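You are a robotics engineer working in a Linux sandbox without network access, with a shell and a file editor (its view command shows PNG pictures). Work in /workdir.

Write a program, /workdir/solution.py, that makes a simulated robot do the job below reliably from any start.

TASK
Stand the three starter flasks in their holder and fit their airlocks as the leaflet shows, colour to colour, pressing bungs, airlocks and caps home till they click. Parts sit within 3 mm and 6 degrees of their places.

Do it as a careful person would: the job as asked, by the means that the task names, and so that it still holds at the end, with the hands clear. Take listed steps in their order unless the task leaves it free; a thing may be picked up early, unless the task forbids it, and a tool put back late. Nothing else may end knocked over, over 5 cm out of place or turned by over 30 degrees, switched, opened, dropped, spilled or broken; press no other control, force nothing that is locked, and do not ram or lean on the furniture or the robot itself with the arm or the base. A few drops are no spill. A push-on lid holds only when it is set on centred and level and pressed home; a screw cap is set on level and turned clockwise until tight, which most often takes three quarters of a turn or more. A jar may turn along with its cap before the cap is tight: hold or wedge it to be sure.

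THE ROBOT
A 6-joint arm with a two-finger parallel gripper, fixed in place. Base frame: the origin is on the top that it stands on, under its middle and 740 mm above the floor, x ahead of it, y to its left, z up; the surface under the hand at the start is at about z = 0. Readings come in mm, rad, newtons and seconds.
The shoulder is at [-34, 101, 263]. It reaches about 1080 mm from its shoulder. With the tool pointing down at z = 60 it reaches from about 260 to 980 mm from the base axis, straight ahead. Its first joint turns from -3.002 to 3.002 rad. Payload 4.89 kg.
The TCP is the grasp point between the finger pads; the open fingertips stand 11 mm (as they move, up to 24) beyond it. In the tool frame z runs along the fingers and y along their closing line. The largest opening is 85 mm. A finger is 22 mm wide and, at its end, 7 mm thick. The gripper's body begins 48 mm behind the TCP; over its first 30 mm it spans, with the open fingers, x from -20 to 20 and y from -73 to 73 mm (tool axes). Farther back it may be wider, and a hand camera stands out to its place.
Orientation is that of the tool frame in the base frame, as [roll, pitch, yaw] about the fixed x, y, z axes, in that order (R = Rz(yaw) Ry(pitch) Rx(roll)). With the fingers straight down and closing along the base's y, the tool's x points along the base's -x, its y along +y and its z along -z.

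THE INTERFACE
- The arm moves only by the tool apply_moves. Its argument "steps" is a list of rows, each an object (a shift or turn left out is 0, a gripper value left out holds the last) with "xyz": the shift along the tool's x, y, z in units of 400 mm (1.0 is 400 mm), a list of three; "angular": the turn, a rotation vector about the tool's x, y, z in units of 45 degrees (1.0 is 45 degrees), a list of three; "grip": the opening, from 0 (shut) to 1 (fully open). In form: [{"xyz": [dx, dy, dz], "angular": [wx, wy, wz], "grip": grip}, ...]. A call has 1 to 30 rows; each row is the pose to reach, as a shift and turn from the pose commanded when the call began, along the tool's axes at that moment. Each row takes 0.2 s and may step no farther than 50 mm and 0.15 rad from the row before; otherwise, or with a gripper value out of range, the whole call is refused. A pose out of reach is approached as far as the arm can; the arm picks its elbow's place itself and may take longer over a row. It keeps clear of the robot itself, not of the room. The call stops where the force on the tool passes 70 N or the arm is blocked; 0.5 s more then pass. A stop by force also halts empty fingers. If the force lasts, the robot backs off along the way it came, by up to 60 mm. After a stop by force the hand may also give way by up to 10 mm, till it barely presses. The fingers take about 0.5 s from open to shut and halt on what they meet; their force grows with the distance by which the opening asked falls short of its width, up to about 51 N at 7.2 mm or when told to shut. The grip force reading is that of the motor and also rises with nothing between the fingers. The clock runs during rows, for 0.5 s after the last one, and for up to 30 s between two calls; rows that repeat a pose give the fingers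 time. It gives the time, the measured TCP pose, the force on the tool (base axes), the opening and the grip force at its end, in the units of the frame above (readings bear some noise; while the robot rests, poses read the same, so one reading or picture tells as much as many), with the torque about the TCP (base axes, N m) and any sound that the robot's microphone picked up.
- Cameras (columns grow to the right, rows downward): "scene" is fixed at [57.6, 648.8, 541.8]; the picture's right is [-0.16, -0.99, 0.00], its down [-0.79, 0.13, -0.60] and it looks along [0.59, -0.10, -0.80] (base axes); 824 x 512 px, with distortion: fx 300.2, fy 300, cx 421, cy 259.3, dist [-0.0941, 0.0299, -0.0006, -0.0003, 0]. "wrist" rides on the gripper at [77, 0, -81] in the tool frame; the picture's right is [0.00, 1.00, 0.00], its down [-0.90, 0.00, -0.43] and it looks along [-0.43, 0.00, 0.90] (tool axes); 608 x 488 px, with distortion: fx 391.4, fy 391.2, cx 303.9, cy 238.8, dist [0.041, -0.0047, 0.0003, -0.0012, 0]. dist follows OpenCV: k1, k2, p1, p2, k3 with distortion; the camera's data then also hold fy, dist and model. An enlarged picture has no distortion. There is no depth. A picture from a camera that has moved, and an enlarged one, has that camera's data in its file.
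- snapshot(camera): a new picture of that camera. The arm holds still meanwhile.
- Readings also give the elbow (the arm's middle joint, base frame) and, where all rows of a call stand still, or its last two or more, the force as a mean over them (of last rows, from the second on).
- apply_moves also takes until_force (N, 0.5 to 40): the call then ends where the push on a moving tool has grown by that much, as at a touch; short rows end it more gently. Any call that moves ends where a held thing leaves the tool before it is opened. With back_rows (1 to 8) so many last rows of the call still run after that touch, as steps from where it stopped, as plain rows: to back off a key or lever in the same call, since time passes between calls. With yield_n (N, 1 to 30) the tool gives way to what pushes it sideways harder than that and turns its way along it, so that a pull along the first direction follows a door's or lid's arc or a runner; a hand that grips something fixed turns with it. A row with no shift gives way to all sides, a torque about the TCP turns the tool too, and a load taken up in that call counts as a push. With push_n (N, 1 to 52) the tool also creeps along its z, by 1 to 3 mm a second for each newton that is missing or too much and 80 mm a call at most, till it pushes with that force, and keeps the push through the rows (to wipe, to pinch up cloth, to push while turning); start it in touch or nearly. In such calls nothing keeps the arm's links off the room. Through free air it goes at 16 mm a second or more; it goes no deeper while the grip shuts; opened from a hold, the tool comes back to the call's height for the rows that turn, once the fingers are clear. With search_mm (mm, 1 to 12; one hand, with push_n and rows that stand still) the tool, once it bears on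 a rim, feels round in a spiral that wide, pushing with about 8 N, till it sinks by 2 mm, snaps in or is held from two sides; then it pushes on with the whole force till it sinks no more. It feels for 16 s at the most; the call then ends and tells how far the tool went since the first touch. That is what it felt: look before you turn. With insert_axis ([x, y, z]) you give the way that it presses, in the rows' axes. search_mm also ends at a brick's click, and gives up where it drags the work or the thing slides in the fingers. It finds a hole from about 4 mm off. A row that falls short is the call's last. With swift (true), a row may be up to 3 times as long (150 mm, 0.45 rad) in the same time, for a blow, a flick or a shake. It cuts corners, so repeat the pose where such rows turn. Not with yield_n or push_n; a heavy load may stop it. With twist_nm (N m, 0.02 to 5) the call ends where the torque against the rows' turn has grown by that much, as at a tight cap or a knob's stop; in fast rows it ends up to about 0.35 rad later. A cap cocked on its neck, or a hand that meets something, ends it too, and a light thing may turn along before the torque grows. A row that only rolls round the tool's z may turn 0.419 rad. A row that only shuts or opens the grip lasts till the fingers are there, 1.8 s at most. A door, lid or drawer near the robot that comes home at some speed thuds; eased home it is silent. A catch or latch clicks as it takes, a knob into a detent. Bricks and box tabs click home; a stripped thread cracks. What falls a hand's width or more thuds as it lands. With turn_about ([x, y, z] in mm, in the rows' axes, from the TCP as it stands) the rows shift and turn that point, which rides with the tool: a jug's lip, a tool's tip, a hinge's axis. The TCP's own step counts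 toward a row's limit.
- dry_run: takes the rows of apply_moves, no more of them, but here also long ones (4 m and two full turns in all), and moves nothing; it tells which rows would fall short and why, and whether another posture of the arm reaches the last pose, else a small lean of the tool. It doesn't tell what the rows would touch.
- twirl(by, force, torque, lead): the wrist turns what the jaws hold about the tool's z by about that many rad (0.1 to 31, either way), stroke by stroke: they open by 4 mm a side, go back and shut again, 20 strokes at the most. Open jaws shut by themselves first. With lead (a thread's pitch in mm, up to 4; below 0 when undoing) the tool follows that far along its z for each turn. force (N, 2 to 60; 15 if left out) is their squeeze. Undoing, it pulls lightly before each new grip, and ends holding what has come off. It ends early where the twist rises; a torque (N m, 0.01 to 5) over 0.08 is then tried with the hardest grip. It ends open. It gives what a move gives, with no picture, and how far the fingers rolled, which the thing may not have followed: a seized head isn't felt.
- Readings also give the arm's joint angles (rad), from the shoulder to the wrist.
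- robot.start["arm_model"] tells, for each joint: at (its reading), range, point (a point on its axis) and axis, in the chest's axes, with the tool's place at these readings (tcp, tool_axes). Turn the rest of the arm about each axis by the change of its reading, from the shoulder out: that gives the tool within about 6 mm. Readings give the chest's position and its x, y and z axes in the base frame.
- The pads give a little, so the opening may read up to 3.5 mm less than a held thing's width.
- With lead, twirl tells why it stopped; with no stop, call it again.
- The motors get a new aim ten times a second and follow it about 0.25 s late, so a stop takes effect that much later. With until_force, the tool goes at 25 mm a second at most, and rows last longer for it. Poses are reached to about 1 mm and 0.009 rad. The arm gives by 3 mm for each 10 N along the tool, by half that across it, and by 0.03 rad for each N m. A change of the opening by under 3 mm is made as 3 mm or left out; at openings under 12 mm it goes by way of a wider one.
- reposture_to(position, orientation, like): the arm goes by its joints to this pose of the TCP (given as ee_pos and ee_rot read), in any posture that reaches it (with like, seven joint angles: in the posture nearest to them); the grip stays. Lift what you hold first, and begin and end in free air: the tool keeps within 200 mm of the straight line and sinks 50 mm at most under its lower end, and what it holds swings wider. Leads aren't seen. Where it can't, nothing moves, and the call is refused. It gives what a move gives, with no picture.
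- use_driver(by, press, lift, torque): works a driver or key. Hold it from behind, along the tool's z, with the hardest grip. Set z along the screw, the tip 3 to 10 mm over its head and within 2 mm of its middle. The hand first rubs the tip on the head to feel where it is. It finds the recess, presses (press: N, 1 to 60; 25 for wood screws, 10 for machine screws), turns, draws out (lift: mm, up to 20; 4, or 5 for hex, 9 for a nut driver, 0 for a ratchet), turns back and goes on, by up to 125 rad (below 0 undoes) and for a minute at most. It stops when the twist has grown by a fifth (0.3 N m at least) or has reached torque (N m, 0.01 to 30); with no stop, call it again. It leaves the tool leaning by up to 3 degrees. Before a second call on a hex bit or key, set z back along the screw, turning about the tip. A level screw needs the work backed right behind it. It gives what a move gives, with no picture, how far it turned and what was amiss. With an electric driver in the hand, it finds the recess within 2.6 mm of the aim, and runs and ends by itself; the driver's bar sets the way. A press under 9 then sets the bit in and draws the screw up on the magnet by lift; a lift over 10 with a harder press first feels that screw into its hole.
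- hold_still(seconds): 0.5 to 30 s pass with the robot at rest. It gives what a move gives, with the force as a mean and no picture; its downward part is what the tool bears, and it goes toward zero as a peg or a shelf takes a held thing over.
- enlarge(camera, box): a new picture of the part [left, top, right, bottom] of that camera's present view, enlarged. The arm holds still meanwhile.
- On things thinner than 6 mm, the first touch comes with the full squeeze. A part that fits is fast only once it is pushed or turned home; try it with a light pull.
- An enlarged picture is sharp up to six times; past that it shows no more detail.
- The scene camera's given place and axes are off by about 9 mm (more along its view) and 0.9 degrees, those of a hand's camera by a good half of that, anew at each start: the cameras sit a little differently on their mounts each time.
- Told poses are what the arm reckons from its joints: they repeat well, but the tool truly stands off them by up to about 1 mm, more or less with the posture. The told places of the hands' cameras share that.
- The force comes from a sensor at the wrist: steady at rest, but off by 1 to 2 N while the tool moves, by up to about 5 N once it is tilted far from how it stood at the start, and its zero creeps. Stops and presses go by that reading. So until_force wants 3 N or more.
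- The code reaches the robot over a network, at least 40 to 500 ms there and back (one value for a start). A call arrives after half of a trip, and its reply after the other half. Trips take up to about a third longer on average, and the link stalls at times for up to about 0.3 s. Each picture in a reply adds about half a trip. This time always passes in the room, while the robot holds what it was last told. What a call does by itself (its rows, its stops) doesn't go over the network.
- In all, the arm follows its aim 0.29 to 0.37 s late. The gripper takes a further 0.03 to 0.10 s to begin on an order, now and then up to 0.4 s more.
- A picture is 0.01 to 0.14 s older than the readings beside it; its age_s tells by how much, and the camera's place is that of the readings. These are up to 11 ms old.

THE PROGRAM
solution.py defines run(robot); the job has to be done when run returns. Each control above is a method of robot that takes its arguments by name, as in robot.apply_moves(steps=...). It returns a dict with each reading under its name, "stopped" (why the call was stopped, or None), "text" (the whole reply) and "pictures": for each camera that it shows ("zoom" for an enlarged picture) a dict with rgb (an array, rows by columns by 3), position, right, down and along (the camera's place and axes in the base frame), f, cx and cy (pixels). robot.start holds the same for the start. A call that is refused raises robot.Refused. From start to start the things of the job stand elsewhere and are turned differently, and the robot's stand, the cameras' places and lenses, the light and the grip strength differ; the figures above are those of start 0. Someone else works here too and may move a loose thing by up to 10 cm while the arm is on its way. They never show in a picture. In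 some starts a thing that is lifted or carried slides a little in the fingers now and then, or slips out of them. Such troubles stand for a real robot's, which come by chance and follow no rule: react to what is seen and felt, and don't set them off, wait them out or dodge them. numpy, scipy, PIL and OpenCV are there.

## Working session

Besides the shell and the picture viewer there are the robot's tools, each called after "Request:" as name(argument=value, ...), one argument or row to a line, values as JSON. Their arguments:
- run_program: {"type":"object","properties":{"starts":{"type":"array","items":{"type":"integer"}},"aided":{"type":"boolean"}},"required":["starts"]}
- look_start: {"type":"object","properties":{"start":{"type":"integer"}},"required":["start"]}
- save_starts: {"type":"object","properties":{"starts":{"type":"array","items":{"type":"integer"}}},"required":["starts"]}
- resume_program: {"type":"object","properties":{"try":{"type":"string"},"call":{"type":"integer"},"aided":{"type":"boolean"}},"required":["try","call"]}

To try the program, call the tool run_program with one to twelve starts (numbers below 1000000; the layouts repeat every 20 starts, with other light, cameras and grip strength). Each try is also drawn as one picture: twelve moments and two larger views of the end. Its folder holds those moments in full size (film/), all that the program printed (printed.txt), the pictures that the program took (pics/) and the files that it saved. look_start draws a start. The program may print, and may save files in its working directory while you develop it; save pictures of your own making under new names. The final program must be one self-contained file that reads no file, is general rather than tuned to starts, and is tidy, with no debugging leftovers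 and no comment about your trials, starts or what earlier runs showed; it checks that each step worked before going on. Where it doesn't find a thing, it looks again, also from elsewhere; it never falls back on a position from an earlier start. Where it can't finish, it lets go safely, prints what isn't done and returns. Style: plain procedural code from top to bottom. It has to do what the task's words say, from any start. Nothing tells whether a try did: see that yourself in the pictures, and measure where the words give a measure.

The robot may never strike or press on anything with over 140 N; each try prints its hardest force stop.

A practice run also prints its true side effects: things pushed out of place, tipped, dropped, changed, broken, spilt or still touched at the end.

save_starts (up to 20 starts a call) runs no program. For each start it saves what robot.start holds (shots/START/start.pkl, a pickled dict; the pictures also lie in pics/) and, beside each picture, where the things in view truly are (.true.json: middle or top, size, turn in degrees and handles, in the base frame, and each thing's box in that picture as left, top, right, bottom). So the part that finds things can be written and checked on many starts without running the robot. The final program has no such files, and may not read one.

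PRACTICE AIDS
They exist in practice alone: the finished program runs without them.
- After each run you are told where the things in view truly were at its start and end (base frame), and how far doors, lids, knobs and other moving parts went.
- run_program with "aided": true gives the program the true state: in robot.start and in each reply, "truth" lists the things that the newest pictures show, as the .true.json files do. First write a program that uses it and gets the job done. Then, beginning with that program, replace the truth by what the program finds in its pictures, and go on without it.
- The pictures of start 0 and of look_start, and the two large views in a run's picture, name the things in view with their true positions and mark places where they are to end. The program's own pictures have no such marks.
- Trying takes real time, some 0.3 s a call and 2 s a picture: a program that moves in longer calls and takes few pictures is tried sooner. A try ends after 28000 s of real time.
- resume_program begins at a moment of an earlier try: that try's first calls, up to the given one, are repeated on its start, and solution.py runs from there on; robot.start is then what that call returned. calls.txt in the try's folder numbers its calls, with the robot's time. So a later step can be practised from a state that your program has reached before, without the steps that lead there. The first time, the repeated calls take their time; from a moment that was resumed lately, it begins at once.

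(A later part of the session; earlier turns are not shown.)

```bash
cd /workdir && sed -n 125,250p dev/p3_vision.py
```

```text
                outline = project(pic, p + (piece * (1, side, 1)) @ R.T)
                fill(mask, outline[hull_order(outline)], 1)
    return mask > 0


def outlines(pic, things):
    """The things' faces in a picture, farthest first, as (thing, look, outline in pixels, outline in space)."""
    place, axes = camera(pic)
    size = np.array(pic["outside"].shape[::-1])
    found = []
    for thing in things:
        squash = min(S.width / 39, 1) if thing is S.held and thing["kind"] == "bung" else 1
        for points, look in faces_of(thing):
            points = to_world(thing, points * (1, squash, 1))
            seen = (points - place) @ axes.T
            flat = pixels(pic, seen)
            if seen[:, 2].max() > 20 and np.all(flat.max(0) > 0) and np.all(flat.min(0) < size):
                order = hull_order(flat)
                depth = np.linalg.norm(points.mean(0) - place) + 1e4 * (thing["kind"] not in CONES)
                found.append((depth, thing, look, flat[order], points[order]))
    return [face[1:] for face in sorted(found, key=lambda face: -face[0])]


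def draw(pic, things):
    """The picture as it is expected: the number of the face at each pixel, the faces, and each number's look."""
    faces = outlines(pic, things)
    numbers = np.zeros(pic["outside"].shape, np.uint8)
    for number, (_, _, outline, _) in enumerate(faces, 1):
        fill(numbers, outline, number)
    numbers[hand_mask(pic)] = len(faces) + 1
    return numbers, faces, np.array([BARE] + [face[1] for face in faces] + [HIDDEN])


# ---------------------------------------------------------------- measuring by edges

def find_edges(pic, drawing, things, reach):
    """Points on the things' expected edges, the edges' normals, and how far out along these they really show."""
    numbers, faces, looks = drawing
    ours = np.array([False] + [any(face[0] is thing for thing in things) for face in faces] + [False])

    def number_at(points):
        return cv2.remap(numbers, points[None].astype(np.float32), None, cv2.INTER_NEAREST, None,
                         cv2.BORDER_CONSTANT, len(faces) + 1)[0]

    found = []
    for number in np.flatnonzero(ours):
        _, look, outline, points = faces[number - 1]
        sides = np.roll(outline, -1, 0) - outline
        ends = np.cumsum(np.linalg.norm(sides, axis=1))
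        if ends[-1] < 8:
            continue
        steps = np.arange(0.5, ends[-1], max(2.5, ends[-1] / 150))
        side = np.searchsorted(ends, steps)
        share = (ends[side] - steps) / np.linalg.norm(sides[side], axis=1)
        points = share[:, None] * points[side] + (1 - share[:, None]) * np.roll(points, -1, 0)[side]
        flat, normal = project(pic, points), unit(sides[side] @ [[0, -1], [1, 0]])
        beyond = number_at(flat + 2.2 * normal)
        keep = number_at(flat - 0.8 * normal) == number
        keep &= (looks[beyond] != look) | ((look == GREY) & ~ours[beyond])
        keep &= (look < BARE) | (ours[beyond] & (looks[beyond] < BARE))
        for distance in (2.2, 3 + reach, -3 - reach):
            keep &= looks[number_at(flat + distance * normal)] != HIDDEN
        found.append((points[keep], normal[keep], np.full(keep.sum(), look), looks[beyond][keep]))
    if sum(len(face[0]) for face in found) < 6:
        return np.zeros((0, 3)), np.zeros((0, 2)), np.zeros(0)
    points, normal, inner, outer = (np.concatenate(column) for column in zip(*found))

    sign = (inner[:, None] == np.arange(4)).astype(float) - (outer[:, None] == np.arange(4))
    return locate_edges(pic, pic["maps"], sign, (inner == GREY) & (outer >= GREY), points, normal, reach)


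def finger_edges(pic, reach):
    """The same for the far sides and the ends of the finger pads."""
    p, R, width = pic["hand"]
    y, z = width / 2, fingertip(width)
    points, normals = [], []
    for side in (-1, 1):
        middle = project(pic, p + R @ (0, side * y, z - 15))
        for a, b in (((-11, side * y, z - 30), (-11, side * y, z - 7)), ((-5, side * y, z), (5, side * y, z))):
            points.append(p + np.linspace(a, b, 10) @ R.T)
            first, last = project(pic, points[-1][[0, -1]])
            normal = unit((last - first) @ [[0, -1], [1, 0]])
            normals += [normal * np.sign(normal @ (first - middle))] * 10
    dark = np.clip(3 - 4 * pic["light"] / np.median(pic["light"]), 0, 1)
    return locate_edges(pic, dark, np.ones((40, 1)), np.zeros(40, bool), np.vstack(points), np.array(normals), reach)


def locate_edges(pic, maps, sign, pale, points, normal, reach):
    """Search along each normal for the step down in a signed sum of maps; at pale points any contrast counts too."""
    flat = project(pic, points)
    along = np.arange(-reach - 3, reach + 3.1, 0.5)

    def steps_in(image):
        profile = sample(image, flat[:, None] + along[:, None] * normal[:, None])
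        total = np.cumsum(profile.reshape(len(flat), len(along), -1), 1)
        return (2 * total[:, 6:-6] - total[:, :-12] - total[:, 12:]) / 6

    step = np.sum(steps_in(maps) * sign[:, None], -1)
    contrast = np.linalg.norm(steps_in(pic["rgb"]), axis=-1) / (sample(pic["light"], flat[None]).T + 20)
    step[pale] = 0.2 * step[pale] + 0.9 * (contrast / (contrast + 0.12))[pale]
    best = np.argmax(step * (1 - 0.3 * (along[6:-6] / reach) ** 2), 1)
    offset = along[6:-6][best] + 0.25

    # The edge lies where the colour is half way between those on its two sides.
    rgb = sample(pic["rgb"], flat[:, None] + (offset[:, None] + np.arange(-3, 3.1, 0.5))[..., None] * normal[:, None])
    inside, outside = rgb[:, :3].mean(1, keepdims=True), rgb[:, -3:].mean(1, keepdims=True)
    mix = np.sum((rgb - outside) * (inside - outside), -1) / (np.sum((inside - outside) ** 2, -1) + 1)
    fine = 0.5 * np.clip(mix[:, 2:-2], -0.2, 1.2).sum(1) - 2.25
    keep = step[np.arange(len(best)), best] > 0.35
    return points[keep], normal[keep], (offset + np.clip(fine, -1.5, 1.5))[keep]


def freedom(things, pivot, frame, shifts, turns):
    """Things that move as one: by about these shifts along a frame's axes, and these turns about them at a pivot."""
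    return {"things": things, "pivot": np.array(pivot, float), "frame": frame,
            "spread": np.r_[np.broadcast_to(shifts, 3), np.broadcast_to(turns, 3)] + 1e-6}


def adjust(pics, groups, reaches=(10, 5, 3, 2), calibrate=False):
    """Move the groups, and the camera on its mount if asked, till their edges fit; gives each one's fitting points."""
    spread = np.concatenate([group["spread"] for group in groups] + [calibrate * np.repeat([5, 0.012], 3) + 1e-6])
    moved = np.r_[np.zeros(6 * len(groups)), calibrate * S.mount]
    others = [thing for thing in known_things() if not any(thing is t for g in groups for t in g["things"])]
    fitting = np.zeros(len(groups), int)
    for reach in reaches:
        rows, offsets, weights, owners = [], [], [], []
```

```bash
cd /workdir && cat dev/p4_plan.py; cat dev/dev.py
```

```text
# ---------------------------------------------------------------- planning

STEPS = ("flask", "bung", "airlock", "bell", "cap")
SEATS = {"flask": 0.0, "bung": 120.0, "airlock": 124.0, "bell": 158.0, "cap": 209.0}  # over the flask's bottom
# Ways to hold a part: (its width there, the lowest height that the fingertips reach, how far they reach past its axis,
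# the hand's leans from that axis in degrees, a drawback).
HOLDS = {
    "flask": [(35, 113, 14, (0, 15, 30, 45), 0), (35, 113, 7, (45, 53, 60), 10)],
    "bung": [(38, 22, 0, (0, 12, 24, 36), 0), (38, 22, 5, (50, 65, 80), 20)],
    "airlock": [(33.5, 52, 9, (45, 60, 75, 90), 0), (33.5, 66, 9, (45, 60, 75, 90), 8), (33.5, 38, 9, (60, 75, 90), 8),
                (33.5, 76, 0, (0, 20), 0), (33.5, 44, 9, (105, 120, 135), 20), (33.5, 58, 4, (60, 75, 90, 105, 120), 25)],
    "bell": [(21.5, 33, 0, (0, 12, 24, 36), 0), (21.5, 33, 5, (50, 65), 20)],
    "cap": [(41, 1.5, 0, (0, 12, 24, 36), 0), (41, 1.5, 5, (50, 65), 20)],
}
# Further ways, only to draw a part out of a corner or to turn it over.
MAKESHIFT_HOLDS = {
    "flask": [(35, 101, 9, (75, 90, 105, 120), 30)],
    "bung": [(29, 6, 5, (90, 105, 120, 135), 30)],
    "airlock": [(33.5, 82, 9, (60, 75, 90, 105), 45), (33.5, 82, 4, (60, 75, 90, 105), 55), (8.5, 2, 5, (75, 90, 105), 60)],
    "bell": [(21.5, 12, 5, (75, 90, 105, 120), 30)],
    "cap": [(41, 1, 5, (80, 100, 115, 130), 30)],
}
# The flasks are a tight fit. In the middle pocket one comes to rest leaning: (shift, turn) in the holder's axes.
POCKET_FIT = {"red": ((-0.4, -0.3, 0), (0, 0, 0)), "yellow": ((-1.8, -1.7, 2.8), (-0.058, 0.061, 0)),
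              "blue": ((0, 0, 0), (0, 0, 0))}
STAND_OFF, HOVER = 70.0, 46.0


def part_named(kind, colour):
    return next(part for part in S.parts if (part["kind"], part["colour"]) == (kind, colour))


def column(colour):
    return [thing for thing in known_things() if thing["colour"] == colour and thing["state"] == "fitted"]


def seat_of(part):
    """The part as it is to end: in or on its flask once that stands, and else where that flask is to stand."""
    base = part_named("flask", part["colour"])
    if base["state"] != "fitted":
        shift, twist = POCKET_FIT[part["colour"]]
        base = {"o": to_world(S.holder, np.add(shift, (pocket_x(part["colour"]), 0, POCKET_FLOOR))),
                "R": S.holder["R"] @ turn(twist)}
    return dict(part, o=on_axis(base, SEATS[part["kind"]]), R=base["R"], state="fitted", drawback=0)


def release_pose(grasp, goal):
    """Where a part is let go. The fingers don't fit into an airlock, so a bell is let go plumb over its seat."""
    if goal["kind"] == "bell" and goal["state"] == "fitted":
        rim = SEATS["airlock"] + CONES["airlock"][-1][2] - SEATS["bell"]
        return dict(goal, o=goal["o"] + (rim + 2 - grasp["lowest"]) * UP)
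    return goal


def grasps_for(part, holds):
    """The part's pose in the tool's axes, for each way to hold it."""
    grasps = []
    for hold in holds:
        width, lowest, past, leans, drawback = hold
        for lean in np.radians(np.union1d(leans, np.negative(leans))):
            R = turn([0, np.pi + lean, 0])
            x = 6 * np.sign(lean) * (past < 7)
            height = lowest + past * abs(np.cos(lean)) + (11 - abs(x)) * abs(np.sin(lean))
            grip = np.array([x, 0, fingertip(width) - past])
            cost = drawback + (0 if part["kind"] == "airlock" else 15 * abs(lean))
            grasps.append(dict(part, o=grip - height * R[:, 2], R=R, lowest=lowest, height=height, width=width, cost=cost,
                               firm=hold in HOLDS[part["kind"]]))
    return sorted(grasps, key=lambda grasp: grasp["cost"])


def hand_pose(pose, grasp, spins=0.0):
    """The tool's pose that brings a grasped part to a pose, turned about its own axis by each of the spins."""
    R = pose["R"] @ turn(np.multiply.outer(spins, UP)) @ grasp["R"].T
    return pose["o"] - R @ grasp["o"], R


def crowding(p, R, opening, held, touching, least):
    """For rows of tool poses: a cost that grows near things and near the joints' limits; infinite if too near."""
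    q = joints_for(p, R)
    cost, valid = np.full(len(q), np.inf), in_range(q)
    if valid.any():
        q = q[valid]
        fingers, rest = clearance(q, opening, held, touching)
        cramp = np.maximum(0.25 - np.minimum(q - JOINT_LOW, JOINT_HIGH - q), 0).sum(1)
        cost[valid] = (np.interp(fingers - least, (-2, 0, 6), (70, 18, 0), left=np.inf)
                       + np.interp(rest, (3, 7, 28), (70, 21, 0), left=np.inf)
                       + np.interp(elbow_room(q), (0, 14), (40, 0), left=np.inf) + 60 * cramp)
    return cost


def plan_reach(part, pose, grasp):
    """The best way for the hand to be at a part's pose: free to come or go empty, and free to go or come loaded."""
    fitted = pose["state"] == "fitted"
    touching = [part] + (column(part["colour"]) if fitted else [])
    supports = touching + [S.holder] + [thing for thing in S.fixtures if thing["kind"] == "stand"]
    out = axis_of(pose) if fitted or is_upright(pose) else UP
    width, spins = grasp["width"], np.arange(48) * np.pi / 24
    p, R = hand_pose(pose, grasp, spins)
    cost = 8 * angle_between(R[..., 2], -UP) + crowding(p, R, width, None, touching, 2)
    if fitted and part["kind"] == "flask":  # it will be turned either way in its pocket
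        cost = np.max([np.roll(cost, k) for k in range(-2, 3)], 0)
    for height in (HOVER, HOVER / 2, 8):
        live = np.isfinite(cost)
        if not live.any():
            return None
        cost[live] += crowding(p[live] + height * out, R[live], width, grasp, supports, -2) / 3
    live = np.isfinite(cost)
    p, R, spins, cost = p[live], R[live], spins[live], cost[live]
    best = None
    for spare, rise, drawback in ((18, 0, 0), (18, 1, 4), (9, 0, 14), (9, 1, 18), (5.5, 0, 45)):
        if len(p) and (best is None or best["cost"] > cost.min() + drawback):
            away = STAND_OFF * unit(rise * UP - R[..., 2])
            total = cost + drawback + np.max([crowding(p + share * away, R, width + spare, None, touching, 2)
                                              for share in (0, 0.15, 0.35, 0.6, 1)], 0)
            detours = np.linalg.norm((joints_for(p, R) - joints_for(S.aim_p, S.aim_R)) * JOINT_LEVER, axis=1)
            i = np.argmin(total + detours / 250)
            if total[i] < (np.inf if best is None else best["cost"]):
                best = {"cost": total[i], "spin": spins[i], "away": away[i], "out": out, "opening": width + spare}
    return best


def plan_move(part, goals, least=np.inf):
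    """The best (grasp, way to pick the part up, goal) for taking it to one of the goals, or None if none costs less."""
    best = None
    makeshift = goals[0]["state"] == "loose" and (part["kind"] == "airlock" or not is_upright(part))
    for grasp in grasps_for(part, HOLDS[part["kind"]] + MAKESHIFT_HOLDS[part["kind"]] * makeshift):
        pick = plan_reach(part, part, grasp) if grasp["cost"] < least else None
        for goal in goals:
            cost = np.inf if pick is None else grasp["cost"] + pick["cost"] + goal["drawback"]
            place = plan_reach(part, release_pose(grasp, goal), grasp) if cost < least else None
            if place is not None and cost + place["cost"] < least:
                best, least = (grasp, pick, goal), cost + place["cost"]
    return best


def free_spots(part):
    """Poses on the bare table at which a part is easy to take and out of the way."""
    grid = to_world(S.holder, grid_of((-420, -290), (400, 300), 0, 20.0)).reshape(-1, 3)
    others = [thing for thing in known_things() if thing is not part] + [seat_of(f) for f in S.parts if f["kind"] == "flask"]
    room = np.min([distance_to(thing, grid + z * UP) for thing in others for z in (10, 100)], 0)
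    reach = np.linalg.norm(grid[:, :2], axis=1)
    cost = (4 * np.maximum(110 - room, 0) + 2 * np.maximum(abs(reach - 560) - 120, 0)
            + 0.1 * np.linalg.norm(grid - part["o"], axis=1))
    kind, standing, lying = part["kind"], [], []
    for _ in range(3):
        place = grid[cost.argmin()]
        cost[np.linalg.norm(grid - place, axis=1) < 90] = np.inf
        standing.append(dict(part, o=place, R=np.eye(3), state="loose", drawback=0))
        lying.append(dict(part, o=place + LYING[kind][1] * UP + length_of(part) / 2 * unit(place), state="loose", flat=True,
                          R=align(UP, lying_axis(kind, -unit(place))), drawback=0 if kind == "airlock" else 60))
    return lying if kind == "airlock" else standing + lying * (not is_upright(part))


def is_in_the_way(part):
    """Whether a loose part lies where a flask is to stand, or would be hard to take once the flasks stand there."""
    points = to_world(part, skin(part))
    flasks = [other for other in S.parts if other["kind"] == "flask" and other["state"] != "fitted" and other is not part]
    if not flasks or distance_to(S.holder, points).min() > 45:
        return False
    if any(distance_to(seat_of(flask), points).min() < 8 for flask in flasks):
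        return True
    earlier = [other for other in S.parts if STEPS.index(other["kind"]) < STEPS.index(part["kind"])]
    present = [dict(other) for other in earlier]
    for other in earlier:
        other.update(seat_of(other))
    plan = plan_move(part, [seat_of(part)])
    for other, state in zip(earlier, present):
        other.update(state)
    return bool(earlier) and (plan is None or plan[0]["cost"] + plan[1]["cost"] > 45)


# ================================================================ development hooks (not part of the final program)
import pickle, time, os, copy
np.set_printoptions(precision=1, suppress=True, linewidth=200)
D = types.SimpleNamespace(calls=0, truth=[], n=0, verbose=VERBOSE)
NAMES = {'flask': 'taped flask', 'bung': 'bung', 'airlock': 'banded airlock', 'bell': 'white airlock bell', 'cap': 'dust cap'}

class Proxy:
    def __init__(self, robot): self.r = robot; self.start = robot.start; self.Refused = robot.Refused
    def __getattr__(self, name):
        def call(**kw):
            D.calls += 1
            reply = getattr(self.r, name)(**kw)
            if reply.get('truth') and name == 'snapshot': D.truth = reply['truth']
            if name == 'snapshot': D.raw = reply['pictures'].get('wrist')
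            if 'leant' in reply.get('text', ''): say(0, '  LEANT', D.calls, [l for l in reply['text'].split('\n') if 'leant' in l])
            return reply
        return call

def state():
    return copy.deepcopy({k: v for k, v in vars(S).items() if k not in ('robot', 'reply', 'faces')})

def true_of(part):
    c = [t for t in D.truth if NAMES[part['kind']] in t['name'] and (part['kind'] == 'bell' or part['colour'] in t['name'])]
    return min(c, key=lambda t: np.linalg.norm(t['centre'] - middle_of(part))) if c else None

def err(part):
    t = true_of(part)
    a = axis_of(part)
    return f"[{name_of(part)} est {middle_of(part)} tilt {np.degrees(np.arccos(min(1, a[2]))):.1f}" + (f" err {middle_of(part) - t['centre']} true tilt {t['tilt']} z {t['foot_top_z']}]" if t else "]")

def wrap(name, before=None, after=None):
    old = globals()[name]
    def new(*a, **k):
        if before: before(*a, **k)
        out = old(*a, **k)
        if after: after(out, *a, **k)
        return out
    globals()[name] = new

def say(level, *a):
    text = ' '.join(str(x) for x in a)
    if level <= D.verbose: print(text)
    with open('full.txt', 'a') as f: f.write(text + '\n')

def on_picture(pic):
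    D.n += 1
    os.makedirs('log', exist_ok=True)
    pickle.dump((D.raw, state(), D.truth), open(f'log/p{D.calls:04d}.pkl', 'wb'))

def checkpoint(tag):
    def f(part, *a):
        os.makedirs('log', exist_ok=True)
        pickle.dump(state(), open(f'log/c{D.calls:04d}.pkl', 'wb'))
        say(1, f"== {tag} {name_of(part)} {part['colour']} call {D.calls} t {S.reply['time']} cpu {time.process_time():.0f}")
    return f

def on_send(ok, poses, **k):
    extra = f" h {S.held['o']}" if S.held is not None else ''
    say(3, f"    {D.calls} t{S.reply['time']} n{len(poses)} {k or ''} p {S.p} off {S.p - S.aim_p} F {S.force} T {np.array(S.reply['torque']).round(2).tolist()} w {S.width}{extra} {S.reply.get('heard') or ''} {(S.reply['stopped'] or '')[:60]}")

def on_plan(plan, part, goals, *a):
    if plan is None: say(2, '  plan: none for', name_of(part)); return
    g, pick, goal = plan
    say(2, f"  plan {name_of(part)}: lean {np.degrees(np.arctan2(-g['R'][0, 2], -g['R'][2, 2])):.0f} lowest {g['lowest']} cost {g['cost']:.0f}+{pick['cost']:.0f} open {pick['opening']} away {pick['away']}")

wrap('take_picture', after=on_picture)
wrap('fit', before=checkpoint('fit'), after=lambda out, part: say(1, '  done', 'clicked' if S.clicked else 'NO CLICK', err(part)))
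wrap('move_aside', before=checkpoint('aside'), after=lambda out, part: say(1, '  done', err(part)))
wrap('send', after=on_send)
wrap('plan_move', after=on_plan)
wrap('look_again', after=lambda out, part: say(2, f'  look {D.calls}: moved {out:.1f}', err(part)))
wrap('look_at_load', before=lambda part, goal: setattr(D, 'g', dict(S.grasp)),
     after=lambda out, part, goal: say(2, f'  load {D.calls}: shift', on_axis(S.grasp, S.grasp['height']) - on_axis(D.g, D.g['height']), 'turn', np.degrees(turn_vector(S.grasp['R'] @ D.g['R'].T)), err(part), *[err(c) for c in column(part['colour'])[-1:]]))
wrap('survey', after=lambda out: say(1, 'survey', S.holder['o'], S.mount[:3], np.degrees(S.mount[3:]), [f['kind'] for f in S.fixtures], 'lost', [name_of(p) for p in S.parts if p['state'] == 'lost']))
wrap('search', before=lambda part, *a: say(1, '  SEARCH', name_of(part), D.calls))

wrap('recover', before=lambda part: say(1, '  RECOVER', name_of(part), D.calls, S.p, S.width))
wrap('press_down', before=checkpoint('press'))
_run = run
def run(robot):
    robot = Proxy(robot)
    if RESUME:
        D.calls = int(RESUME[-8:-4])
        S.robot, S.faces = robot, {}
        st = pickle.load(open(RESUME, 'rb'))
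        vars(S).update(st[1] if isinstance(st, tuple) else st)
        p, R = S.p, S.R
        S.reply = dict(robot.start)
        (experiment if "experiment" in globals() else lambda: (work(), finish()))()
    else:
        _run(robot)

def on_finish(out):
    for t in D.truth:
        if 'flask' in t['name']:
            c = t['name'].split()[0]
            say(0, 'END', c, 'tilt', t['tilt'], t['foot_top_z'], 'centre in holder', to_local(S.holder, np.array(t['centre'])) - (pocket_x(c), 0, 0), 'est', to_local(S.holder, middle_of(part_named('flask', c))) - (pocket_x(c), 0, 0))
    say(0, 'cpu', round(time.process_time()))
wrap('finish', after=on_finish)

def on_settle(out, seat):
    say(1, '  settled', D.calls, 'height', round(height_over(seat), 2))
wrap('settle', after=on_settle)
```

```bash
cd /workdir && cat dev/p5_job.py
```

```text
# ---------------------------------------------------------------- looking about

# Places on the bench, in the holder's axes, whose views together cover it.
BENCH_VIEWS = ((-240, -130), (30, -140), (300, -130), (300, 210), (30, 130), (-240, 210))
SEEN = 0.3  # the least likeness of a part that is where it is thought to be


def view(target, distance, earlier=()):
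    """A list with a picture of a place, taken from another side than the earlier ones; empty if there is no way."""
    try:
        travel(*viewpoint(target, distance, [unit(camera(pic)[0] - target) for pic in earlier]))
    except Trouble:
        return []
    return [take_picture()]


def view_bench(earlier=()):
    places = [to_world(S.holder, (x, y, 0)) for x, y in BENCH_VIEWS]
    pics = []
    while places:
        nearest = int(np.argmin([np.linalg.norm(place - S.p) for place in places]))
        pics += view(places.pop(nearest), 480, earlier)
    return pics


def locate_holder():
    """Find the holder from afar, with either camera and from ever higher up, and then from close by."""
    for attempt in range(6):
        name = ("scene", "wrist")[attempt % 2]
        slide(np.r_[S.p[:2], max(S.p[2], 360 + 20 * attempt)], step=ROW_MM)
        far = classify(prepare(S.robot.snapshot(camera=name)["pictures"][name], name == "wrist"), S.cast)
        fit, S.holder = find_holder([far])
        if fit > 0.1:
            adjust([far], [on_table(S.holder)], (4, 3, 2))
            close = view(S.holder["o"], 480) or view(S.holder["o"], 360)
            fit, S.holder = find_holder(close or [far], cell=5.0)
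            if fit > 0.25:
                adjust(close or [far], [on_table(S.holder, 20)], (14, 8, 4) if close else (4, 3, 2))
                return close
    raise Trouble("the holder was not found")


def survey():
    """Find the holder, the parts and the fixtures, and how the camera sits on the hand."""
    close = locate_holder()
    S.doubt = 15.0
    wide = view_bench()
    for _ in range(2):
        close += view(S.holder["o"], 340, close)
    pics = wide + close
    if len(pics) < 2:
        raise Trouble("the arm could not look over the bench")
    table = top_view(pics, [chroma(pic) for pic in pics], to_world(S.holder, grid_of((-380, -300), (400, 180), 0, 10.0)))
    S.cast = np.median(table.reshape(-1, 2), 0) - TABLE_CHROMA
    for pic in pics:
        classify(pic, S.cast)
    adjust(pics, [on_table(S.holder)], (14, 10, 6, 3, 2), calibrate=True)
    S.mount_slack = 2.0
    find_fixtures(pics)
    S.parts = [dict(new_thing(kind, colour, S.holder["o"], np.eye(3)), state="lost", failures=0)
               for kind in ("flask", "bung", "cap", "airlock", "bell") for colour in COLOURS]
    found = [part for part in S.parts if find_part(pics, part)]
    adjust(pics, [on_table(S.holder)] + [at_rest(part) for part in found], (4, 3, 2), calibrate=True)
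    if len(found) < len(S.parts):
        pics += view_bench(wide)
        for part in S.parts:
            if part["state"] == "lost":
                find_part(pics, part)
    S.keep_out, S.doubt = BENCH_GEAR, 0.0


def search(part, fallen=True):
    """Look for a part round the place where it was, on its seat if it was over that, and then all over the bench."""
    last, part["state"] = middle_of(part), "lost"
    pics = []
    for distance in (400, 340, 440):
        pics += view(last * (1, 1, 0), distance, pics)
        if len(pics) > 1 and find_part(pics, part, last, fallen):
            return
    if np.linalg.norm(to_local(seat_of(part), last)[:2]) < 50 and find_on_seat(part):
        return
    if not find_part(view_bench(pics) + pics, part, None, True):
        raise Trouble("it was not found")


def shows_bell(pics, seat):
    """Whether the bright top of a bell shows inside an airlock."""
    light = [[sample(pic["light"], project(pic, to_world(seat, circle(r, length_of(seat), 24)))[None]) for pic in pics]
             for r in (5, 15)]
    return np.median(light[0]) > 1.15 * np.median(light[1])


def find_on_seat(part):
    """See whether a part has dropped onto its own seat."""
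    if part["kind"] == "flask" or part_named(STEPS[STEPS.index(part["kind"]) - 1], part["colour"])["state"] != "fitted":
        return False
    seat = seat_of(part)
    pics = view(on_axis(seat, length_of(seat)), 240)
    if part["kind"] == "bell":
        part.update(seat, state="fitted" if pics and shows_bell(pics, seat) else "lost")
    elif pics:
        pics += view(middle_of(seat), 240, pics)
        part.update(seat, o=on_axis(seat, ENTRY[part["kind"]] / 2), state="seated")
        adjust(pics, [freedom([part], part["o"], seat["R"], (1, 1, 6), (0.05, 0.05, 0))], (16, 8, 4, 2))
        if weigh(*likeness(pics, part)) < SEEN:
            part["state"] = "lost"
    return part["state"] != "lost"


def look_again(part):
    """Measure a loose part in a new picture; gives how far it was from where it was thought to be."""
    pics, before = [take_picture()], dict(part)
    adjust(pics, [at_rest(part)], (12, 6, 3, 2))
    if weigh(*likeness(pics, part)) < SEEN:
        part.update(before)
        if not find_part(pics, part, middle_of(part)):
            search(part, False)
            return np.inf
    return max(np.linalg.norm(on_axis(part, h) - on_axis(before, h)) for h in (0, length_of(part)))


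def measure_column(pics, colour, lean=0.003):
    parts = column(colour)
    adjust(pics, [freedom(parts, parts[0]["o"], np.eye(3), (0.7, 0.7, 0.2), (lean, lean, 0))], (8, 4, 2, 2))


def look_at_load(part, goal):
    """Measure in one picture how the held part sits in the fingers and where the things stand that it goes into.

    That it has slid down or swung between the fingers is believed only where this fits the picture clearly better."""
    pics, start, grip = [take_picture()], dict(part), on_axis(part, S.grasp["height"])
    swung = 0.95 if S.grasp["tries"] > 1 else 0.77
    fits = []
    for drop, swing, belief in ((0, 0, 1), (5, 0, 0.92), (10, 0, 0.92), (2, 0.14, swung), (2, -0.14, swung)):
        pivot, twist, shift = grip - drop * UP, turn(swing * S.R[:, 1]), 3 if drop else 1.5
        part.update(o=pivot + twist @ (start["o"] - grip), R=twist @ start["R"])
        group = freedom([part], pivot, S.R, (shift, 0.5, shift), (0.005, 0.06 if swing else 0.005, 0.005))
        fits.append((belief * (adjust(pics, [group], (12, 6, 3, 2))[0] + 20), dict(part)))
    part.update(max(fits, key=lambda fit: fit[0])[1])
    S.grasp.update(o=(part["o"] - S.p) @ S.R, R=S.R.T @ part["R"])
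    if goal["state"] == "fitted" and part["kind"] != "flask":
        measure_column(pics, part["colour"])


# ---------------------------------------------------------------- handling

GIVE = np.array([0.2, 0.2, 0.4])  # mm for each N, along the tool's axes
ENTRY = {"flask": 16.0, "bung": 20.0, "airlock": 28.0, "bell": 31.0, "cap": 9.0}  # how far a part goes into or over its seat
PLAY = {"bung": 2.0, "airlock": 1.1, "cap": 0.9}  # how far off its seat a part still finds its way
PRESS = 62.0  # the hardest push for a click


def fills_hand(grasp):
    return max(grasp["width"] - 12, 4) < S.width < grasp["width"] + 5


def check_hold():
    if not fills_hand(S.grasp):
        raise Trouble("it slipped from the fingers")


def back_off():
    """Leave the close quarters that the hand has gone into."""
    way, S.way_out = S.way_out, None
    if way is not None:
        slide(S.aim_p + way, step=17)


def pick_up(part, goals):
    """Take a part in a grasp that suits one of the goals; gives that goal."""
    for _ in range(6):
        plan = plan_move(part, goals)
        if plan is None:
            raise Trouble("there is no room to take it")
        grasp, pick, goal = plan
        p, R = hand_pose(part, grasp, pick["spin"])
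        S.opening = pick["opening"]
        travel(p + pick["away"], R)
        if look_again(part) < 5:
            break
    else:
        raise Trouble("it is not where it was seen")
    p, R = hand_pose(part, grasp, pick["spin"])
    steer(p + 0.5 * pick["away"], R, step=18)
    S.way_out = pick["away"]
    if not steer(p, R, until_force=8):
        raise Trouble("the fingers met something")
    set_opening(0)
    if not fills_hand(grasp):
        set_opening(pick["opening"])
        raise Trouble("the fingers did not take it")
    S.grasp = dict(grasp, o=grasp["o"] + (p - S.p) @ S.R * (1, 0, 1), tries=0)
    S.held, S.way_out, part["state"] = part, HOVER * pick["out"], "held"
    back_off()
    check_hold()
    return goal


def bring(pose, *heights, **options):
    """Take the held part straight to one height over a pose after the other, with the least turn of the hand."""
    R = align(axis_of(S.held), axis_of(pose)) @ S.R
    out = axis_of(pose) if pose["state"] == "fitted" else UP
    poses = [(S.aim_p, S.aim_R)]
    for height in heights:
        p = pose["o"] + height * out - R @ S.grasp["o"]
        poses += straight(*poses[-1], p + S.aim_p - S.p, R @ S.R.T @ S.aim_R, 20)
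    return send(poses[1:], **options)


def carry(part, goal):
    """Bring the held part over its goal, true to it by sight; gives the pose at which to let go, and the way off."""
    S.grasp["tries"] += 1
    for _ in range(4):
        pose = release_pose(S.grasp, seat_of(part) if goal["state"] == "fitted" else goal)
        place = plan_reach(part, pose, S.grasp)
        if place is None:
            raise Trouble("there is no room to put it down")
        p, R = hand_pose(pose, S.grasp, place["spin"])
        travel(p + HOVER * place["out"], R)
        check_hold()
        before = part["o"]
        look_at_load(part, goal)
        if np.linalg.norm(part["o"] - before) < 5:
            break
    S.way_out = HOVER * place["out"]
    return release_pose(S.grasp, seat_of(part) if goal["state"] == "fitted" else goal), place


def height_over(pose):
    return (S.held["o"] - pose["o"]) @ axis_of(pose)


def push_with(force, axis, rest):
    """Shift the aim so that the tool bears this force along an axis, and none across it."""
    return slide(S.aim_p + S.R @ (GIVE * ((S.force - rest - force * axis) @ S.R)))


def press(axis, rest):
    """Press along an axis, harder step by step, till it clicks."""
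    for force in np.linspace(0, PRESS, 9)[1:]:
        if S.clicked or not push_with(force, axis, rest):
            break


def feel_in(part, seat):
    """Lower the held part into its seat. Where it meets the rim, try the likeliest spot that is left."""
    entry, play = ENTRY[part["kind"]], PLAY[part["kind"]]
    grid = grid_of((-8, -4), (8.1, 4.1), 0, 1 / 3).reshape(-1, 3)
    chances = np.exp(-np.linalg.norm(grid / (1.5, 0.8, 1), axis=1))  # the fingers hold it truest along their closing line
    nearby = np.exp(-(np.linalg.norm(grid[:, None] - grid, axis=-1) / play) ** 4)
    spots = seat["o"] + grid[:, :2] @ [np.cross(S.R[:, 1], axis_of(seat)), S.R[:, 1]]
    for _ in range(22):
        spot = dict(seat, o=spots[np.argmax(nearby @ chances)])
        bring(spot, height_over(seat) + 1.5, height_over(seat) + 1, -6, until_force=5)
        check_hold()
        if S.clicked or height_over(seat) < entry - 4:
            return
        if height_over(seat) > entry + 6:
            break
        chances *= 1 - 0.9 * nearby[np.linalg.norm(spots - part["o"], axis=1).argmin()]
    raise Trouble("it did not go in")


def settle(seat):
    """A flask has sixteen flats and sinks deepest at one turn for each: set it down at several turns to find that.

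    Where it has to lean, its foot is swung to the pocket's wall on the low side as it goes down."""
    axis, pivot, p, R = axis_of(seat), S.held["o"], S.aim_p, S.aim_R
    swing = turn(0.35 * np.cross(axis, UP))

    def height_at(spin):
        twist = turn(spin * axis)
        turned, lifted = pivot + twist @ (p - pivot), S.aim_p + (p - S.aim_p) @ axis * axis
        send([(lifted, S.aim_R)] * 2 + straight(lifted, S.aim_R, turned, twist @ R, 20)
             + [(turned - depth * axis, twist @ R) for depth in (0, 7, 12)]
             + [(turned - depth * axis, swing @ twist @ R) for depth in (13, 15, 18, 21, 21)])
        check_hold()
        return height_over(seat)

    spins = np.array([-3, -1, 1, 3]) * np.pi / 64
    heights = np.array([height_at(spin) for spin in spins])
    if height_at(np.angle(-heights @ np.exp(16j * spins)) / 16) > heights.min() + 0.5:
        height_at(spins[heights.argmin()])


def let_go(place):
    """Open the fingers and draw back."""
    S.held["state"] = "loose"
    S.held = S.grasp = None
    set_opening(place["opening"])
    S.way_out = place["away"]
    back_off()


def check_column(part):
    """See that a part stands where it belongs, on a flask that stands in its pocket."""
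    kind, part["state"] = part["kind"], "fitted"
    pics = [take_picture()]
    measure_column(pics, part["colour"], 0.03 if kind in ("flask", "bung") else 0.003)
    if kind == "flask":
        floor = POCKET_FLOOR + CONES["flask"][0][1] * angle_between(axis_of(part), UP)  # a leaning one stands on its edge
        off = to_local(S.holder, part["o"]) - (pocket_x(part["colour"]), 0, floor)
        if np.linalg.norm(off) > 6 or angle_between(axis_of(part), UP) > 0.13:
            part["state"] = "loose"
            raise Trouble("it does not stand well in its pocket")
        part["o"][2] = floor
    if not (shows_bell(pics, part) if kind == "bell" else colour_shown(pics[0], part) > 0.2):
        part["state"] = "loose"
        raise Trouble("it is not to be seen in its place")


def fit(part):
    """Take a part to its seat, press it home and check it."""
    kind = part["kind"]
    if S.held is None:
        pick_up(part, [seat_of(part)])
    seat, place = carry(part, seat_of(part))
    bring(seat, ENTRY[kind] + 5)
    rest, S.clicked = S.force, False
    if kind == "bell":
        if bring(seat, ENTRY[kind] + 4, 1, until_force=4):
            bring(seat, 0, until_force=4)
    elif kind == "flask":
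        if not bring(seat, ENTRY[kind] + 4, ENTRY[kind] - 5, until_force=8):
            raise Trouble("it did not go in")
        bring(seat, ENTRY[kind])
        settle(seat)
    else:
        feel_in(part, seat)
        press(axis_of(seat), rest)
    if kind != "bell":
        push_with(1, axis_of(seat), rest)
    check_hold()
    if kind in ("flask", "bell") and height_over(seat) > 4:
        raise Trouble("it did not go in")
    let_go(place)
    if kind != "flask":
        part.update(seat_of(part), state="seated")
    if kind in ("flask", "bell") or S.clicked:
        check_column(part)


def press_down(part):
    """Press a part that rests on its seat home with the fingertips."""
    seat = seat_of(part)
    pushes = grasps_for(part, [(HOLDS[part["kind"]][0][0], length_of(part), 0, (0, 12, 24, 36, 48), 0)])
    ways = [(push, way) for push in pushes if (way := plan_reach(part, seat, push))]
    if not ways:
        raise Trouble("there is no room to press it")
    push, way = min(ways, key=lambda pair: pair[0]["cost"] + pair[1]["cost"])
    p, R = hand_pose(seat, push, way["spin"])
    S.opening = 25.0
    travel(p + HOVER * axis_of(seat), R)
    rest, S.clicked, S.way_out = S.force, False, way["away"]
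    steer(p - 5 * axis_of(seat), R, until_force=5)
    press(axis_of(seat), rest)
    slide(S.p + 6 * axis_of(seat))
    back_off()
    if not S.clicked:
        raise Trouble("it did not click")
    part.update(seat)
    check_column(part)


def move_aside(part):
    """Put a part down on a free spot of the table."""
    spots = free_spots(part)
    if S.held is None:
        spots = [pick_up(part, spots)]
    spot, place = carry(part, next((spot for spot in spots if plan_reach(part, spot, S.grasp)), spots[0]))
    bring(spot, 12)
    bring(spot, -6, until_force=4)
    check_hold()
    let_go(place)
    part.update(spot)
    look_again(part)


def make_room(part):
    """Move a part aside if that is easy, and else the nearest loose one that can be taken."""
    part["failures"] += 1
    gaps = [(distance_to(part, to_world(other, skin(other))).min(), other) for other in S.parts
            if other["state"] == "loose" and other is not part]
    neighbours = [(other, np.inf) for gap, other in sorted(gaps, key=lambda pair: pair[0]) if gap < 70]
    for other, most in [(part, 140)] + neighbours + [(part, np.inf)]:
        if plan_move(other, free_spots(other), most) is not None:
            return move_aside(other)
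    raise Trouble("there is no room to take it")


def recover(part):
    """After a step has failed, get the hand clear; a part that it doesn't hold has to be looked for anew."""
    if S.held is not None and not fills_hand(S.grasp):
        part, S.held, S.grasp = S.held, None, None
        S.way_out = 40 * UP
    back_off()
    if S.held is None and part["state"] not in ("seated", "fitted"):
        part["state"] = "lost"


# ---------------------------------------------------------------- the job

TRIES = 8


def begin(robot):
    S.robot, S.held, S.grasp, S.way_out, S.clicked, S.opening = robot, None, None, None, False, 85.0
    S.fixtures, S.parts, S.faces = [], [], {}
    S.keep_out, S.doubt = BENCH_GEAR + UNSEEN, 35.0  # the doubt about where the wall is
    S.mount, S.mount_slack, S.cast = np.zeros(6), 7.0, np.zeros(2)
    S.random = np.random.default_rng(0)
    note(robot.start)
    S.aim_p, S.aim_R = S.p, S.R
    wrist = robot.start["pictures"]["wrist"]
    S.camera_place = (np.array(wrist["position"]) - S.p) @ S.R
    S.camera_axes = turn(turn_vector(np.array([wrist["right"], wrist["down"], wrist["along"]]) @ S.R))


def given_up(part):
    """Whether this part, or one that goes under it, has failed too often."""
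    return any(other["colour"] == part["colour"] and other["state"] != "fitted" and other["failures"] >= TRIES
               and STEPS.index(other["kind"]) <= STEPS.index(part["kind"]) for other in S.parts)


def next_part():
    """The part to fit next: of the first step that isn't done, the one whose seat is farthest off."""
    for kind in STEPS:
        waiting = [part for part in S.parts if part["kind"] == kind and part["state"] != "fitted" and not given_up(part)]
        if waiting:
            return max(waiting, key=lambda part: (part["state"] in ("held", "seated"), np.linalg.norm(seat_of(part)["o"][:2])))
    return None


def work():
    """Fit one part after the other, and deal with whatever comes between."""
    for _ in range(100):
        part = next_part()
        if part is None and S.held is None or S.held is not None and S.held["failures"] > TRIES + 2:
            return
        lost = [other for other in S.parts if other["state"] == "lost" and not given_up(other)]
        blocking = [other for other in S.parts if other["state"] == "loose" and other["failures"] < TRIES
                    and is_in_the_way(other)]
        if S.held is not None:
            again = S.held is part and not blocking and S.grasp["tries"] < 2 and S.grasp["firm"]
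            part, action = S.held, fit if again else move_aside
        elif lost:
            part, action = lost[0], search
        elif part["state"] == "seated":
            action = press_down
        elif blocking:
            part, action = blocking[0], make_room
        else:
            plan = plan_move(part, [seat_of(part)], np.inf if part["failures"] else 200)
            action = make_room if plan is None or part["failures"] % 4 == 3 else fit
        try:
            action(part)
        except Trouble as trouble:
            print(f"{name_of(part)}: {trouble}")
            part["failures"] += 1
            recover(part)


def finish():
    """Set down whatever is still held, take the hand clear and look the work over."""
    if S.held is not None:
        slide(S.aim_p - (S.held["o"][2] + 40) * UP, until_force=4)
        let_go({"opening": 70, "away": -STAND_OFF * S.R[:, 2]})
    pics = view(on_axis(S.holder, 150), 430)
    if not pics:
        slide(S.aim_p + 100 * UP)
    for colour in COLOURS:
        if pics and column(colour):
            measure_column(pics, colour)
            top = max(column(colour), key=lambda part: part["o"][2])
            if colour_shown(pics[0], top) < 0.2:
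                top["state"] = "lost"


def run(robot):
    begin(robot)
    try:
        survey()
        work()
        finish()
    except Trouble as trouble:
        print(f"Stopped: {trouble}.")
    left = [f"{colour} {kind}" for kind in STEPS for colour in COLOURS
            if not S.parts or part_named(kind, colour)["state"] != "fitted"]
    print("Not done: " + ", ".join(left) if left else "All three flasks stand in the holder with their airlocks fitted.")
```

```bash
cd /workdir && cat tmp/lib.py && cat tmp/t40.py && cat tmp/ed.py && ls runs | tail -40 && grep -v '^    ' runs/051_start58/full.txt | head -60
```

```text
import sys,time,pickle,os
os.chdir('/workdir')
for f in ('p1_geometry','p2_motion','p3_vision','p4_plan','p5_job'): exec(compile(open(f'dev/{f}.py').read(),f'dev/{f}.py','exec'))
np.set_printoptions(precision=2,suppress=True,linewidth=200)
def reset():
    S.camera_place=np.array([76.9,-.05,-80.2]); S.camera_axes=np.array([[0,1,0],[-.9027,0,-.4303],[-.4303,0,.9027]])
    S.doubt=0; S.held=S.grasp=None; S.clicked=False; S.opening=85.
    S.fixtures, S.parts, S.faces, S.keep_out = [], [], {}, BENCH_GEAR + UNSEEN
    S.mount, S.mount_slack, S.cast = np.zeros(6), 7.0, np.zeros(2)
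    S.random = np.random.default_rng(0)
PAL=np.array([(0,0,255),(0,255,255),(255,80,0),(255,255,255),(0,120,0),(200,0,200),(0,255,0)],np.uint8)
def overlay(pic,things=None,k=1):
    numbers,faces,looks=draw(pic,known_things() if things is None else things)
    L=cv2.resize(looks[numbers].astype(np.uint8),None,fx=k,fy=k,interpolation=0)
    im=cv2.resize(np.clip(pic['rgb'][:,:,::-1],0,255).astype(np.uint8),None,fx=k,fy=k,interpolation=cv2.INTER_CUBIC)
    e=(cv2.morphologyEx(L,cv2.MORPH_GRADIENT,np.ones((2,2)))>0)
    im[e]=(0,255,0)
    return im
def maps_im(pic):
    return np.clip(pic['maps'][...,:4]@PAL[:4].astype(np.float32)+0.25*pic['rgb'][:,:,::-1],0,255).astype(np.uint8)
def mont(ims,n,path='tmp/a.png',size=None):
    ims=[cv2.resize(i,size) if size else i for i in ims]
    while len(ims)%n: ims.append(np.zeros_like(ims[0]))
    cv2.imwrite(path,np.vstack([np.hstack(ims[i:i+n]) for i in range(0,len(ims),n)]))
S.doubt=0
NAMES={'flask':'taped flask','bung':'bung','airlock':'banded airlock','bell':'bell','cap':'dust cap'}
def true_of(part,T):
    c=[t for t in T if NAMES[part['kind']] in t['name'] and (part['kind']=='bell' or part['colour'] in t['name'])]
    return min(c,key=lambda t:np.linalg.norm(t['centre']-middle_of(part))) if c else None
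def from_truth(T):
    out={}
    for t in T:
        for k,n in NAMES.items():
            if n in t['name'] and (k!='bell' or 'white' in t['name']):
                c=t['name'].split()[0]; c='red' if c=='white' else c
                if k=='airlock':
                    if t['tilt']!=90 or t['centre'][2]!=17: continue
                    a=level(np.radians(t['yaw']-90))
                else:
                    if t['tilt']>0: continue
                    a=UP
                p=new_thing(k,c,np.array(t['centre'])-a*OUTLINE[k][0][-1]/2,align(UP,a)); p['flat']=True
                out[(t['name'],tuple(t['centre']))]=p
    return list(out.values())
def load_run(run):
    reset(); L=pickle.load(open(f'runs/{run}/log.pkl','rb')); pics=[]; T=[]
    for tag,raw,S.p,S.R,S.width,tr in L:
        pics.append(prepare(raw,tag!='scene')); T+=tr or []
    fit,S.holder=find_holder(pics[:1]); pics=pics[2:]
    grid=to_world(S.holder,grid_of((-380,-300),(400,180),0,10.))
    S.cast=np.median(top_view(pics,[chroma(p) for p in pics],grid).reshape(-1,2),0)-TABLE_CHROMA
    for p in pics: classify(p,S.cast)
    o=S.holder['o']
    fit,S.holder=find_holder(pics,o[:2]-260,o[:2]+260,4.)
    adjust(pics,[on_table(S.holder)],(14,10,6,3,2),True); S.mount_slack=2
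    return pics,T
def load_pic(run,call):
    raw,st,T=pickle.load(open(f'runs/{run}/log/p{call:04d}.pkl','rb'))
    S.faces={}; vars(S).update(st)
    return classify(prepare(raw,True),S.cast),T
def crop(im,pic,P,half,k):
    c=(project(pic,P)*k).astype(int); h=int(half*k)
    im=cv2.copyMakeBorder(im,h,h,h,h,cv2.BORDER_CONSTANT)
    c=np.clip(c,0,np.array(im.shape[1::-1])-2*h)
    return im[c[1]:c[1]+2*h,c[0]:c[0]+2*h]
def rgb_im(pic,k=1): return cv2.resize(np.clip(pic['rgb'][:,:,::-1],0,255).astype(np.uint8),None,fx=k,fy=k,interpolation=cv2.INTER_CUBIC)
def fine_overlay(pic,things,k=4,reach=None):
    im=rgb_im(pic,k)
    for thing,look,outline,pts in outlines(pic,things):
        cv2.polylines(im,[np.round(((outline+0.5)*k-0.5)*16).astype(np.int32)],True,(0,255,0) if look<BARE else (0,140,0),1,cv2.LINE_AA,4)
    if reach:
        pts,n,off=find_edges(pic,draw(pic,known_things()),things,reach)
        for p in project(pic,pts)+n*off[:,None]: cv2.circle(im,tuple(np.round(((p+0.5)*k-0.5)*16).astype(int).tolist()),24,(255,0,255),-1,cv2.LINE_AA,4)
    return im
def load_zoom(run,call):
    raw,st,T=pickle.load(open(f'runs/{run}/log/z{call:04d}.pkl','rb'))
    S.faces={}; vars(S).update(st)
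    return raw,T
exec(open('/workdir/tmp/lib.py').read())
ims=[]
for a in sys.argv[1:]:
    run,c=a.split(':'); pic,T=load_pic(run,int(c)); ims+=[overlay(pic),maps_im(pic)]
mont(ims,4,size=(456,366))
class Ed:
    def __init__(s,f): s.f='/workdir/dev/'+f+'.py'; s.s=open(s.f).read()
    def rep(s,a,b):
        assert s.s.count(a)==1,(s.s.count(a),a)
        s.s=s.s.replace(a,b); open(s.f,'w').write(s.s)
    def between(s,a,b,new):
        i=s.s.index(a); j=s.s.index(b,i) if b else len(s.s)
        s.s=s.s[:i]+new+s.s[j:]; open(s.f,'w').write(s.s)
043_start32
043_start33
043_start34
043_start35
043_start36
043_start37
043_start38
044_start35
045_start28
046_start33
047_start33
048_start33
051_start40
051_start41
051_start43
051_start44
051_start45
051_start46
051_start48
051_start50
051_start53
051_start55
051_start58
051_start59
052_start48
053_start48
054_start48
055_start48
056_start46
057_start48
058_start48
059_start48
060_start41
060_start44
060_start46
060_start47
060_start49
060_start53
060_start55
060_start58
survey [143.5 489.4   0. ] [ 2.5  0.4 -3.9] [ 0.1 -0.   0. ] ['leaflet', 'stand'] lost []
  plan red flask: lean -0 lowest 113 cost 0+6 open 53.0 away [-0. -0. 70.]
  plan red cap: lean -0 lowest 1.5 cost 0+2 open 59.0 away [ 0. -0. 70.]
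  plan blue flask: lean -30 lowest 113 cost 8+13 open 53.0 away [24.7 24.7 60.6]
== fit blue flask blue call 20 t 31.9 cpu 31
  plan blue flask: lean -30 lowest 113 cost 8+13 open 53.0 away [24.7 24.7 60.6]
  SEARCH blue flask 22
  look 26: moved inf [blue flask est [134.1 172.   70. ] tilt 0.0 err [ 0.1 -0.  -0. ] true tilt 0 z [0.0, 140.0]]
  plan blue flask: lean -30 lowest 113 cost 8+12 open 53.0 away [24.7 24.7 60.6]
  SEARCH blue flask 28
  look 32: moved inf [blue flask est [134.  171.9  70. ] tilt 0.0 err [-0.  -0.1  0. ] true tilt 0 z [0.0, 140.0]]
  plan blue flask: lean -30 lowest 113 cost 8+12 open 53.0 away [24.7 24.7 60.6]
  SEARCH blue flask 34
  look 38: moved inf [blue flask est [134.  171.8  70. ] tilt 0.0 err [ 0.  -0.2  0. ] true tilt 0 z [0.0, 140.0]]
  plan blue flask: lean -30 lowest 113 cost 8+12 open 53.0 away [24.7 24.7 60.6]
  SEARCH blue flask 40
  look 44: moved inf [blue flask est [134.1 172.   70. ] tilt 0.0 err [0.1 0.  0. ] true tilt 0 z [0.0, 140.0]]
  plan blue flask: lean -30 lowest 113 cost 8+12 open 53.0 away [24.7 24.7 60.6]
  SEARCH blue flask 46
  look 50: moved inf [blue flask est [134.  171.7  70. ] tilt 0.0 err [ 0.  -0.3 -0. ] true tilt 0 z [0.0, 140.0]]
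  plan blue flask: lean -30 lowest 113 cost 8+12 open 53.0 away [24.7 24.7 60.6]
  SEARCH blue flask 52
  look 56: moved inf [blue flask est [134.3 171.9  70. ] tilt 0.0 err [ 0.3 -0.1 -0. ] true tilt 0 z [0.0, 140.0]]
  RECOVER blue flask 56 [272.1 144.  197.8] 53.3
  plan red flask: lean -0 lowest 113 cost 0+6 open 53.0 away [-0. -0. 70.]
  plan red cap: lean -0 lowest 1.5 cost 0+2 open 59.0 away [ 0. -0. 70.]
  SEARCH blue flask 56
  plan red flask: lean -0 lowest 113 cost 0+6 open 53.0 away [-0. -0. 70.]
  plan red cap: lean -0 lowest 1.5 cost 0+2 open 59.0 away [ 0. -0. 70.]
  plan blue flask: lean -30 lowest 113 cost 8+12 open 53.0 away [24.7 24.7 60.6]
== fit blue flask blue call 60 t 112.9 cpu 39
  plan blue flask: lean -30 lowest 113 cost 8+12 open 53.0 away [24.7 24.7 60.6]
  look 62: moved 0.2 [blue flask est [134.  172.1  70. ] tilt 0.0 err [-0.   0.1  0. ] true tilt 0 z [0.0, 140.0]]
  load 68: shift [-0.3 -0.1 -0.6] turn [0.1 0.1 0. ] [blue flask est [145.3 597.4 122.2] tilt 0.1 err [ 1.3 -0.6  0.2] true tilt 0 z [52.0, 192.0]]
  settled 77 height -0.72
  done NO CLICK [blue flask est [144.1 596.7  77.1] tilt 1.8 err [ 1.1 -0.3  1.1] true tilt 0 z [6.0, 146.0]]
  plan red flask: lean -0 lowest 113 cost 0+6 open 53.0 away [-0. -0. 70.]
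  plan red cap: lean -0 lowest 1.5 cost 0+2 open 59.0 away [ 0. -0. 70.]
  plan yellow flask: lean -0 lowest 113 cost 0+6 open 53.0 away [-0. -0. 70.]
== fit yellow flask yellow call 81 t 154.1 cpu 40
  plan yellow flask: lean -0 lowest 113 cost 0+6 open 53.0 away [-0. -0. 70.]
  look 83: moved 0.2 [yellow flask est [ -8.9 360.3  70. ] tilt 0.0 err [ 0.1 -0.7  0. ] true tilt 0 z [0.0, 140.0]]
  load 89: shift [-0.5 -0.1 -0.6] turn [-0.1  0.1  0. ] [yellow flask est [138.6 494.9 124.9] tilt 5.0 err [-0.4 -0.1 -0.1] true tilt 5 z [50.0, 199.0]]
  settled 98 height 0.32
  done NO CLICK [yellow flask est [140.9 493.2  78.8] tilt 4.8 err [-0.1  0.2 -0.2] true tilt 5 z [4.0, 153.0]]
  plan red cap: lean -0 lowest 1.5 cost 0+2 open 59.0 away [ 0. -0. 70.]
  plan red flask: lean -0 lowest 113 cost 0+6 open 53.0 away [-0. -0. 70.]
== fit red flask red call 102 t 192.9 cpu 42
  plan red flask: lean -0 lowest 113 cost 0+6 open 53.0 away [-0. -0. 70.]
  look 104: moved 0.8 [red flask est [298.7 501.2  70. ] tilt 0.0 err [0.7 0.2 0. ] true tilt 0 z [0.0, 140.0]]
  load 110: shift [ 0.  -0.2  0.4] turn [-0.1 -0.1 -0. ] [red flask est [142.9 380.4 122.6] tilt 0.1 err [ 0.9  0.4 -0.4] true tilt 0 z [53.0, 193.0]]
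  settled 119 height -1.49
  done NO CLICK [red flask est [144.9 381.2  76.2] tilt 0.4 err [0.9 0.2 0.2] true tilt 0 z [6.0, 146.0]]
  plan blue bung: lean -0 lowest 22 cost 0+0 open 56.0 away [-0.  0. 70.]
== fit blue bung blue call 123 t 229.9 cpu 43
  plan blue bung: lean -0 lowest 22 cost 0+0 open 56.0 away [-0.  0. 70.]
  look 125: moved 0.5 [blue bung est [ 19.5 473.9  16. ] tilt 0.0 err [ 0.5 -0.1 -0. ] true tilt 0 z [0.0, 32.0]]
  load 131: shift [ 0.1 -0.  -0.2] turn [ 0.  -0.1 -0. ] [blue bung est [145.1 594.5 187.7] tilt 1.7 err [ 0.1  0.5 -0.3] true tilt 2 z [171.0, 204.0]] [blue flask est [143.1 597.4  77. ] tilt 1.6 err [0.1 0.4 1. ] true tilt 0 z [6.0, 146.0]]
  done clicked [blue bung est [143.2 597.9 142.9] tilt 0.1 err [ 0.2 -0.1  0.9] true tilt 0 z [126.0, 158.0]]
  plan yellow bung: lean -0 lowest 22 cost 0+0 open 56.0 away [ 0. -0. 70.]
```

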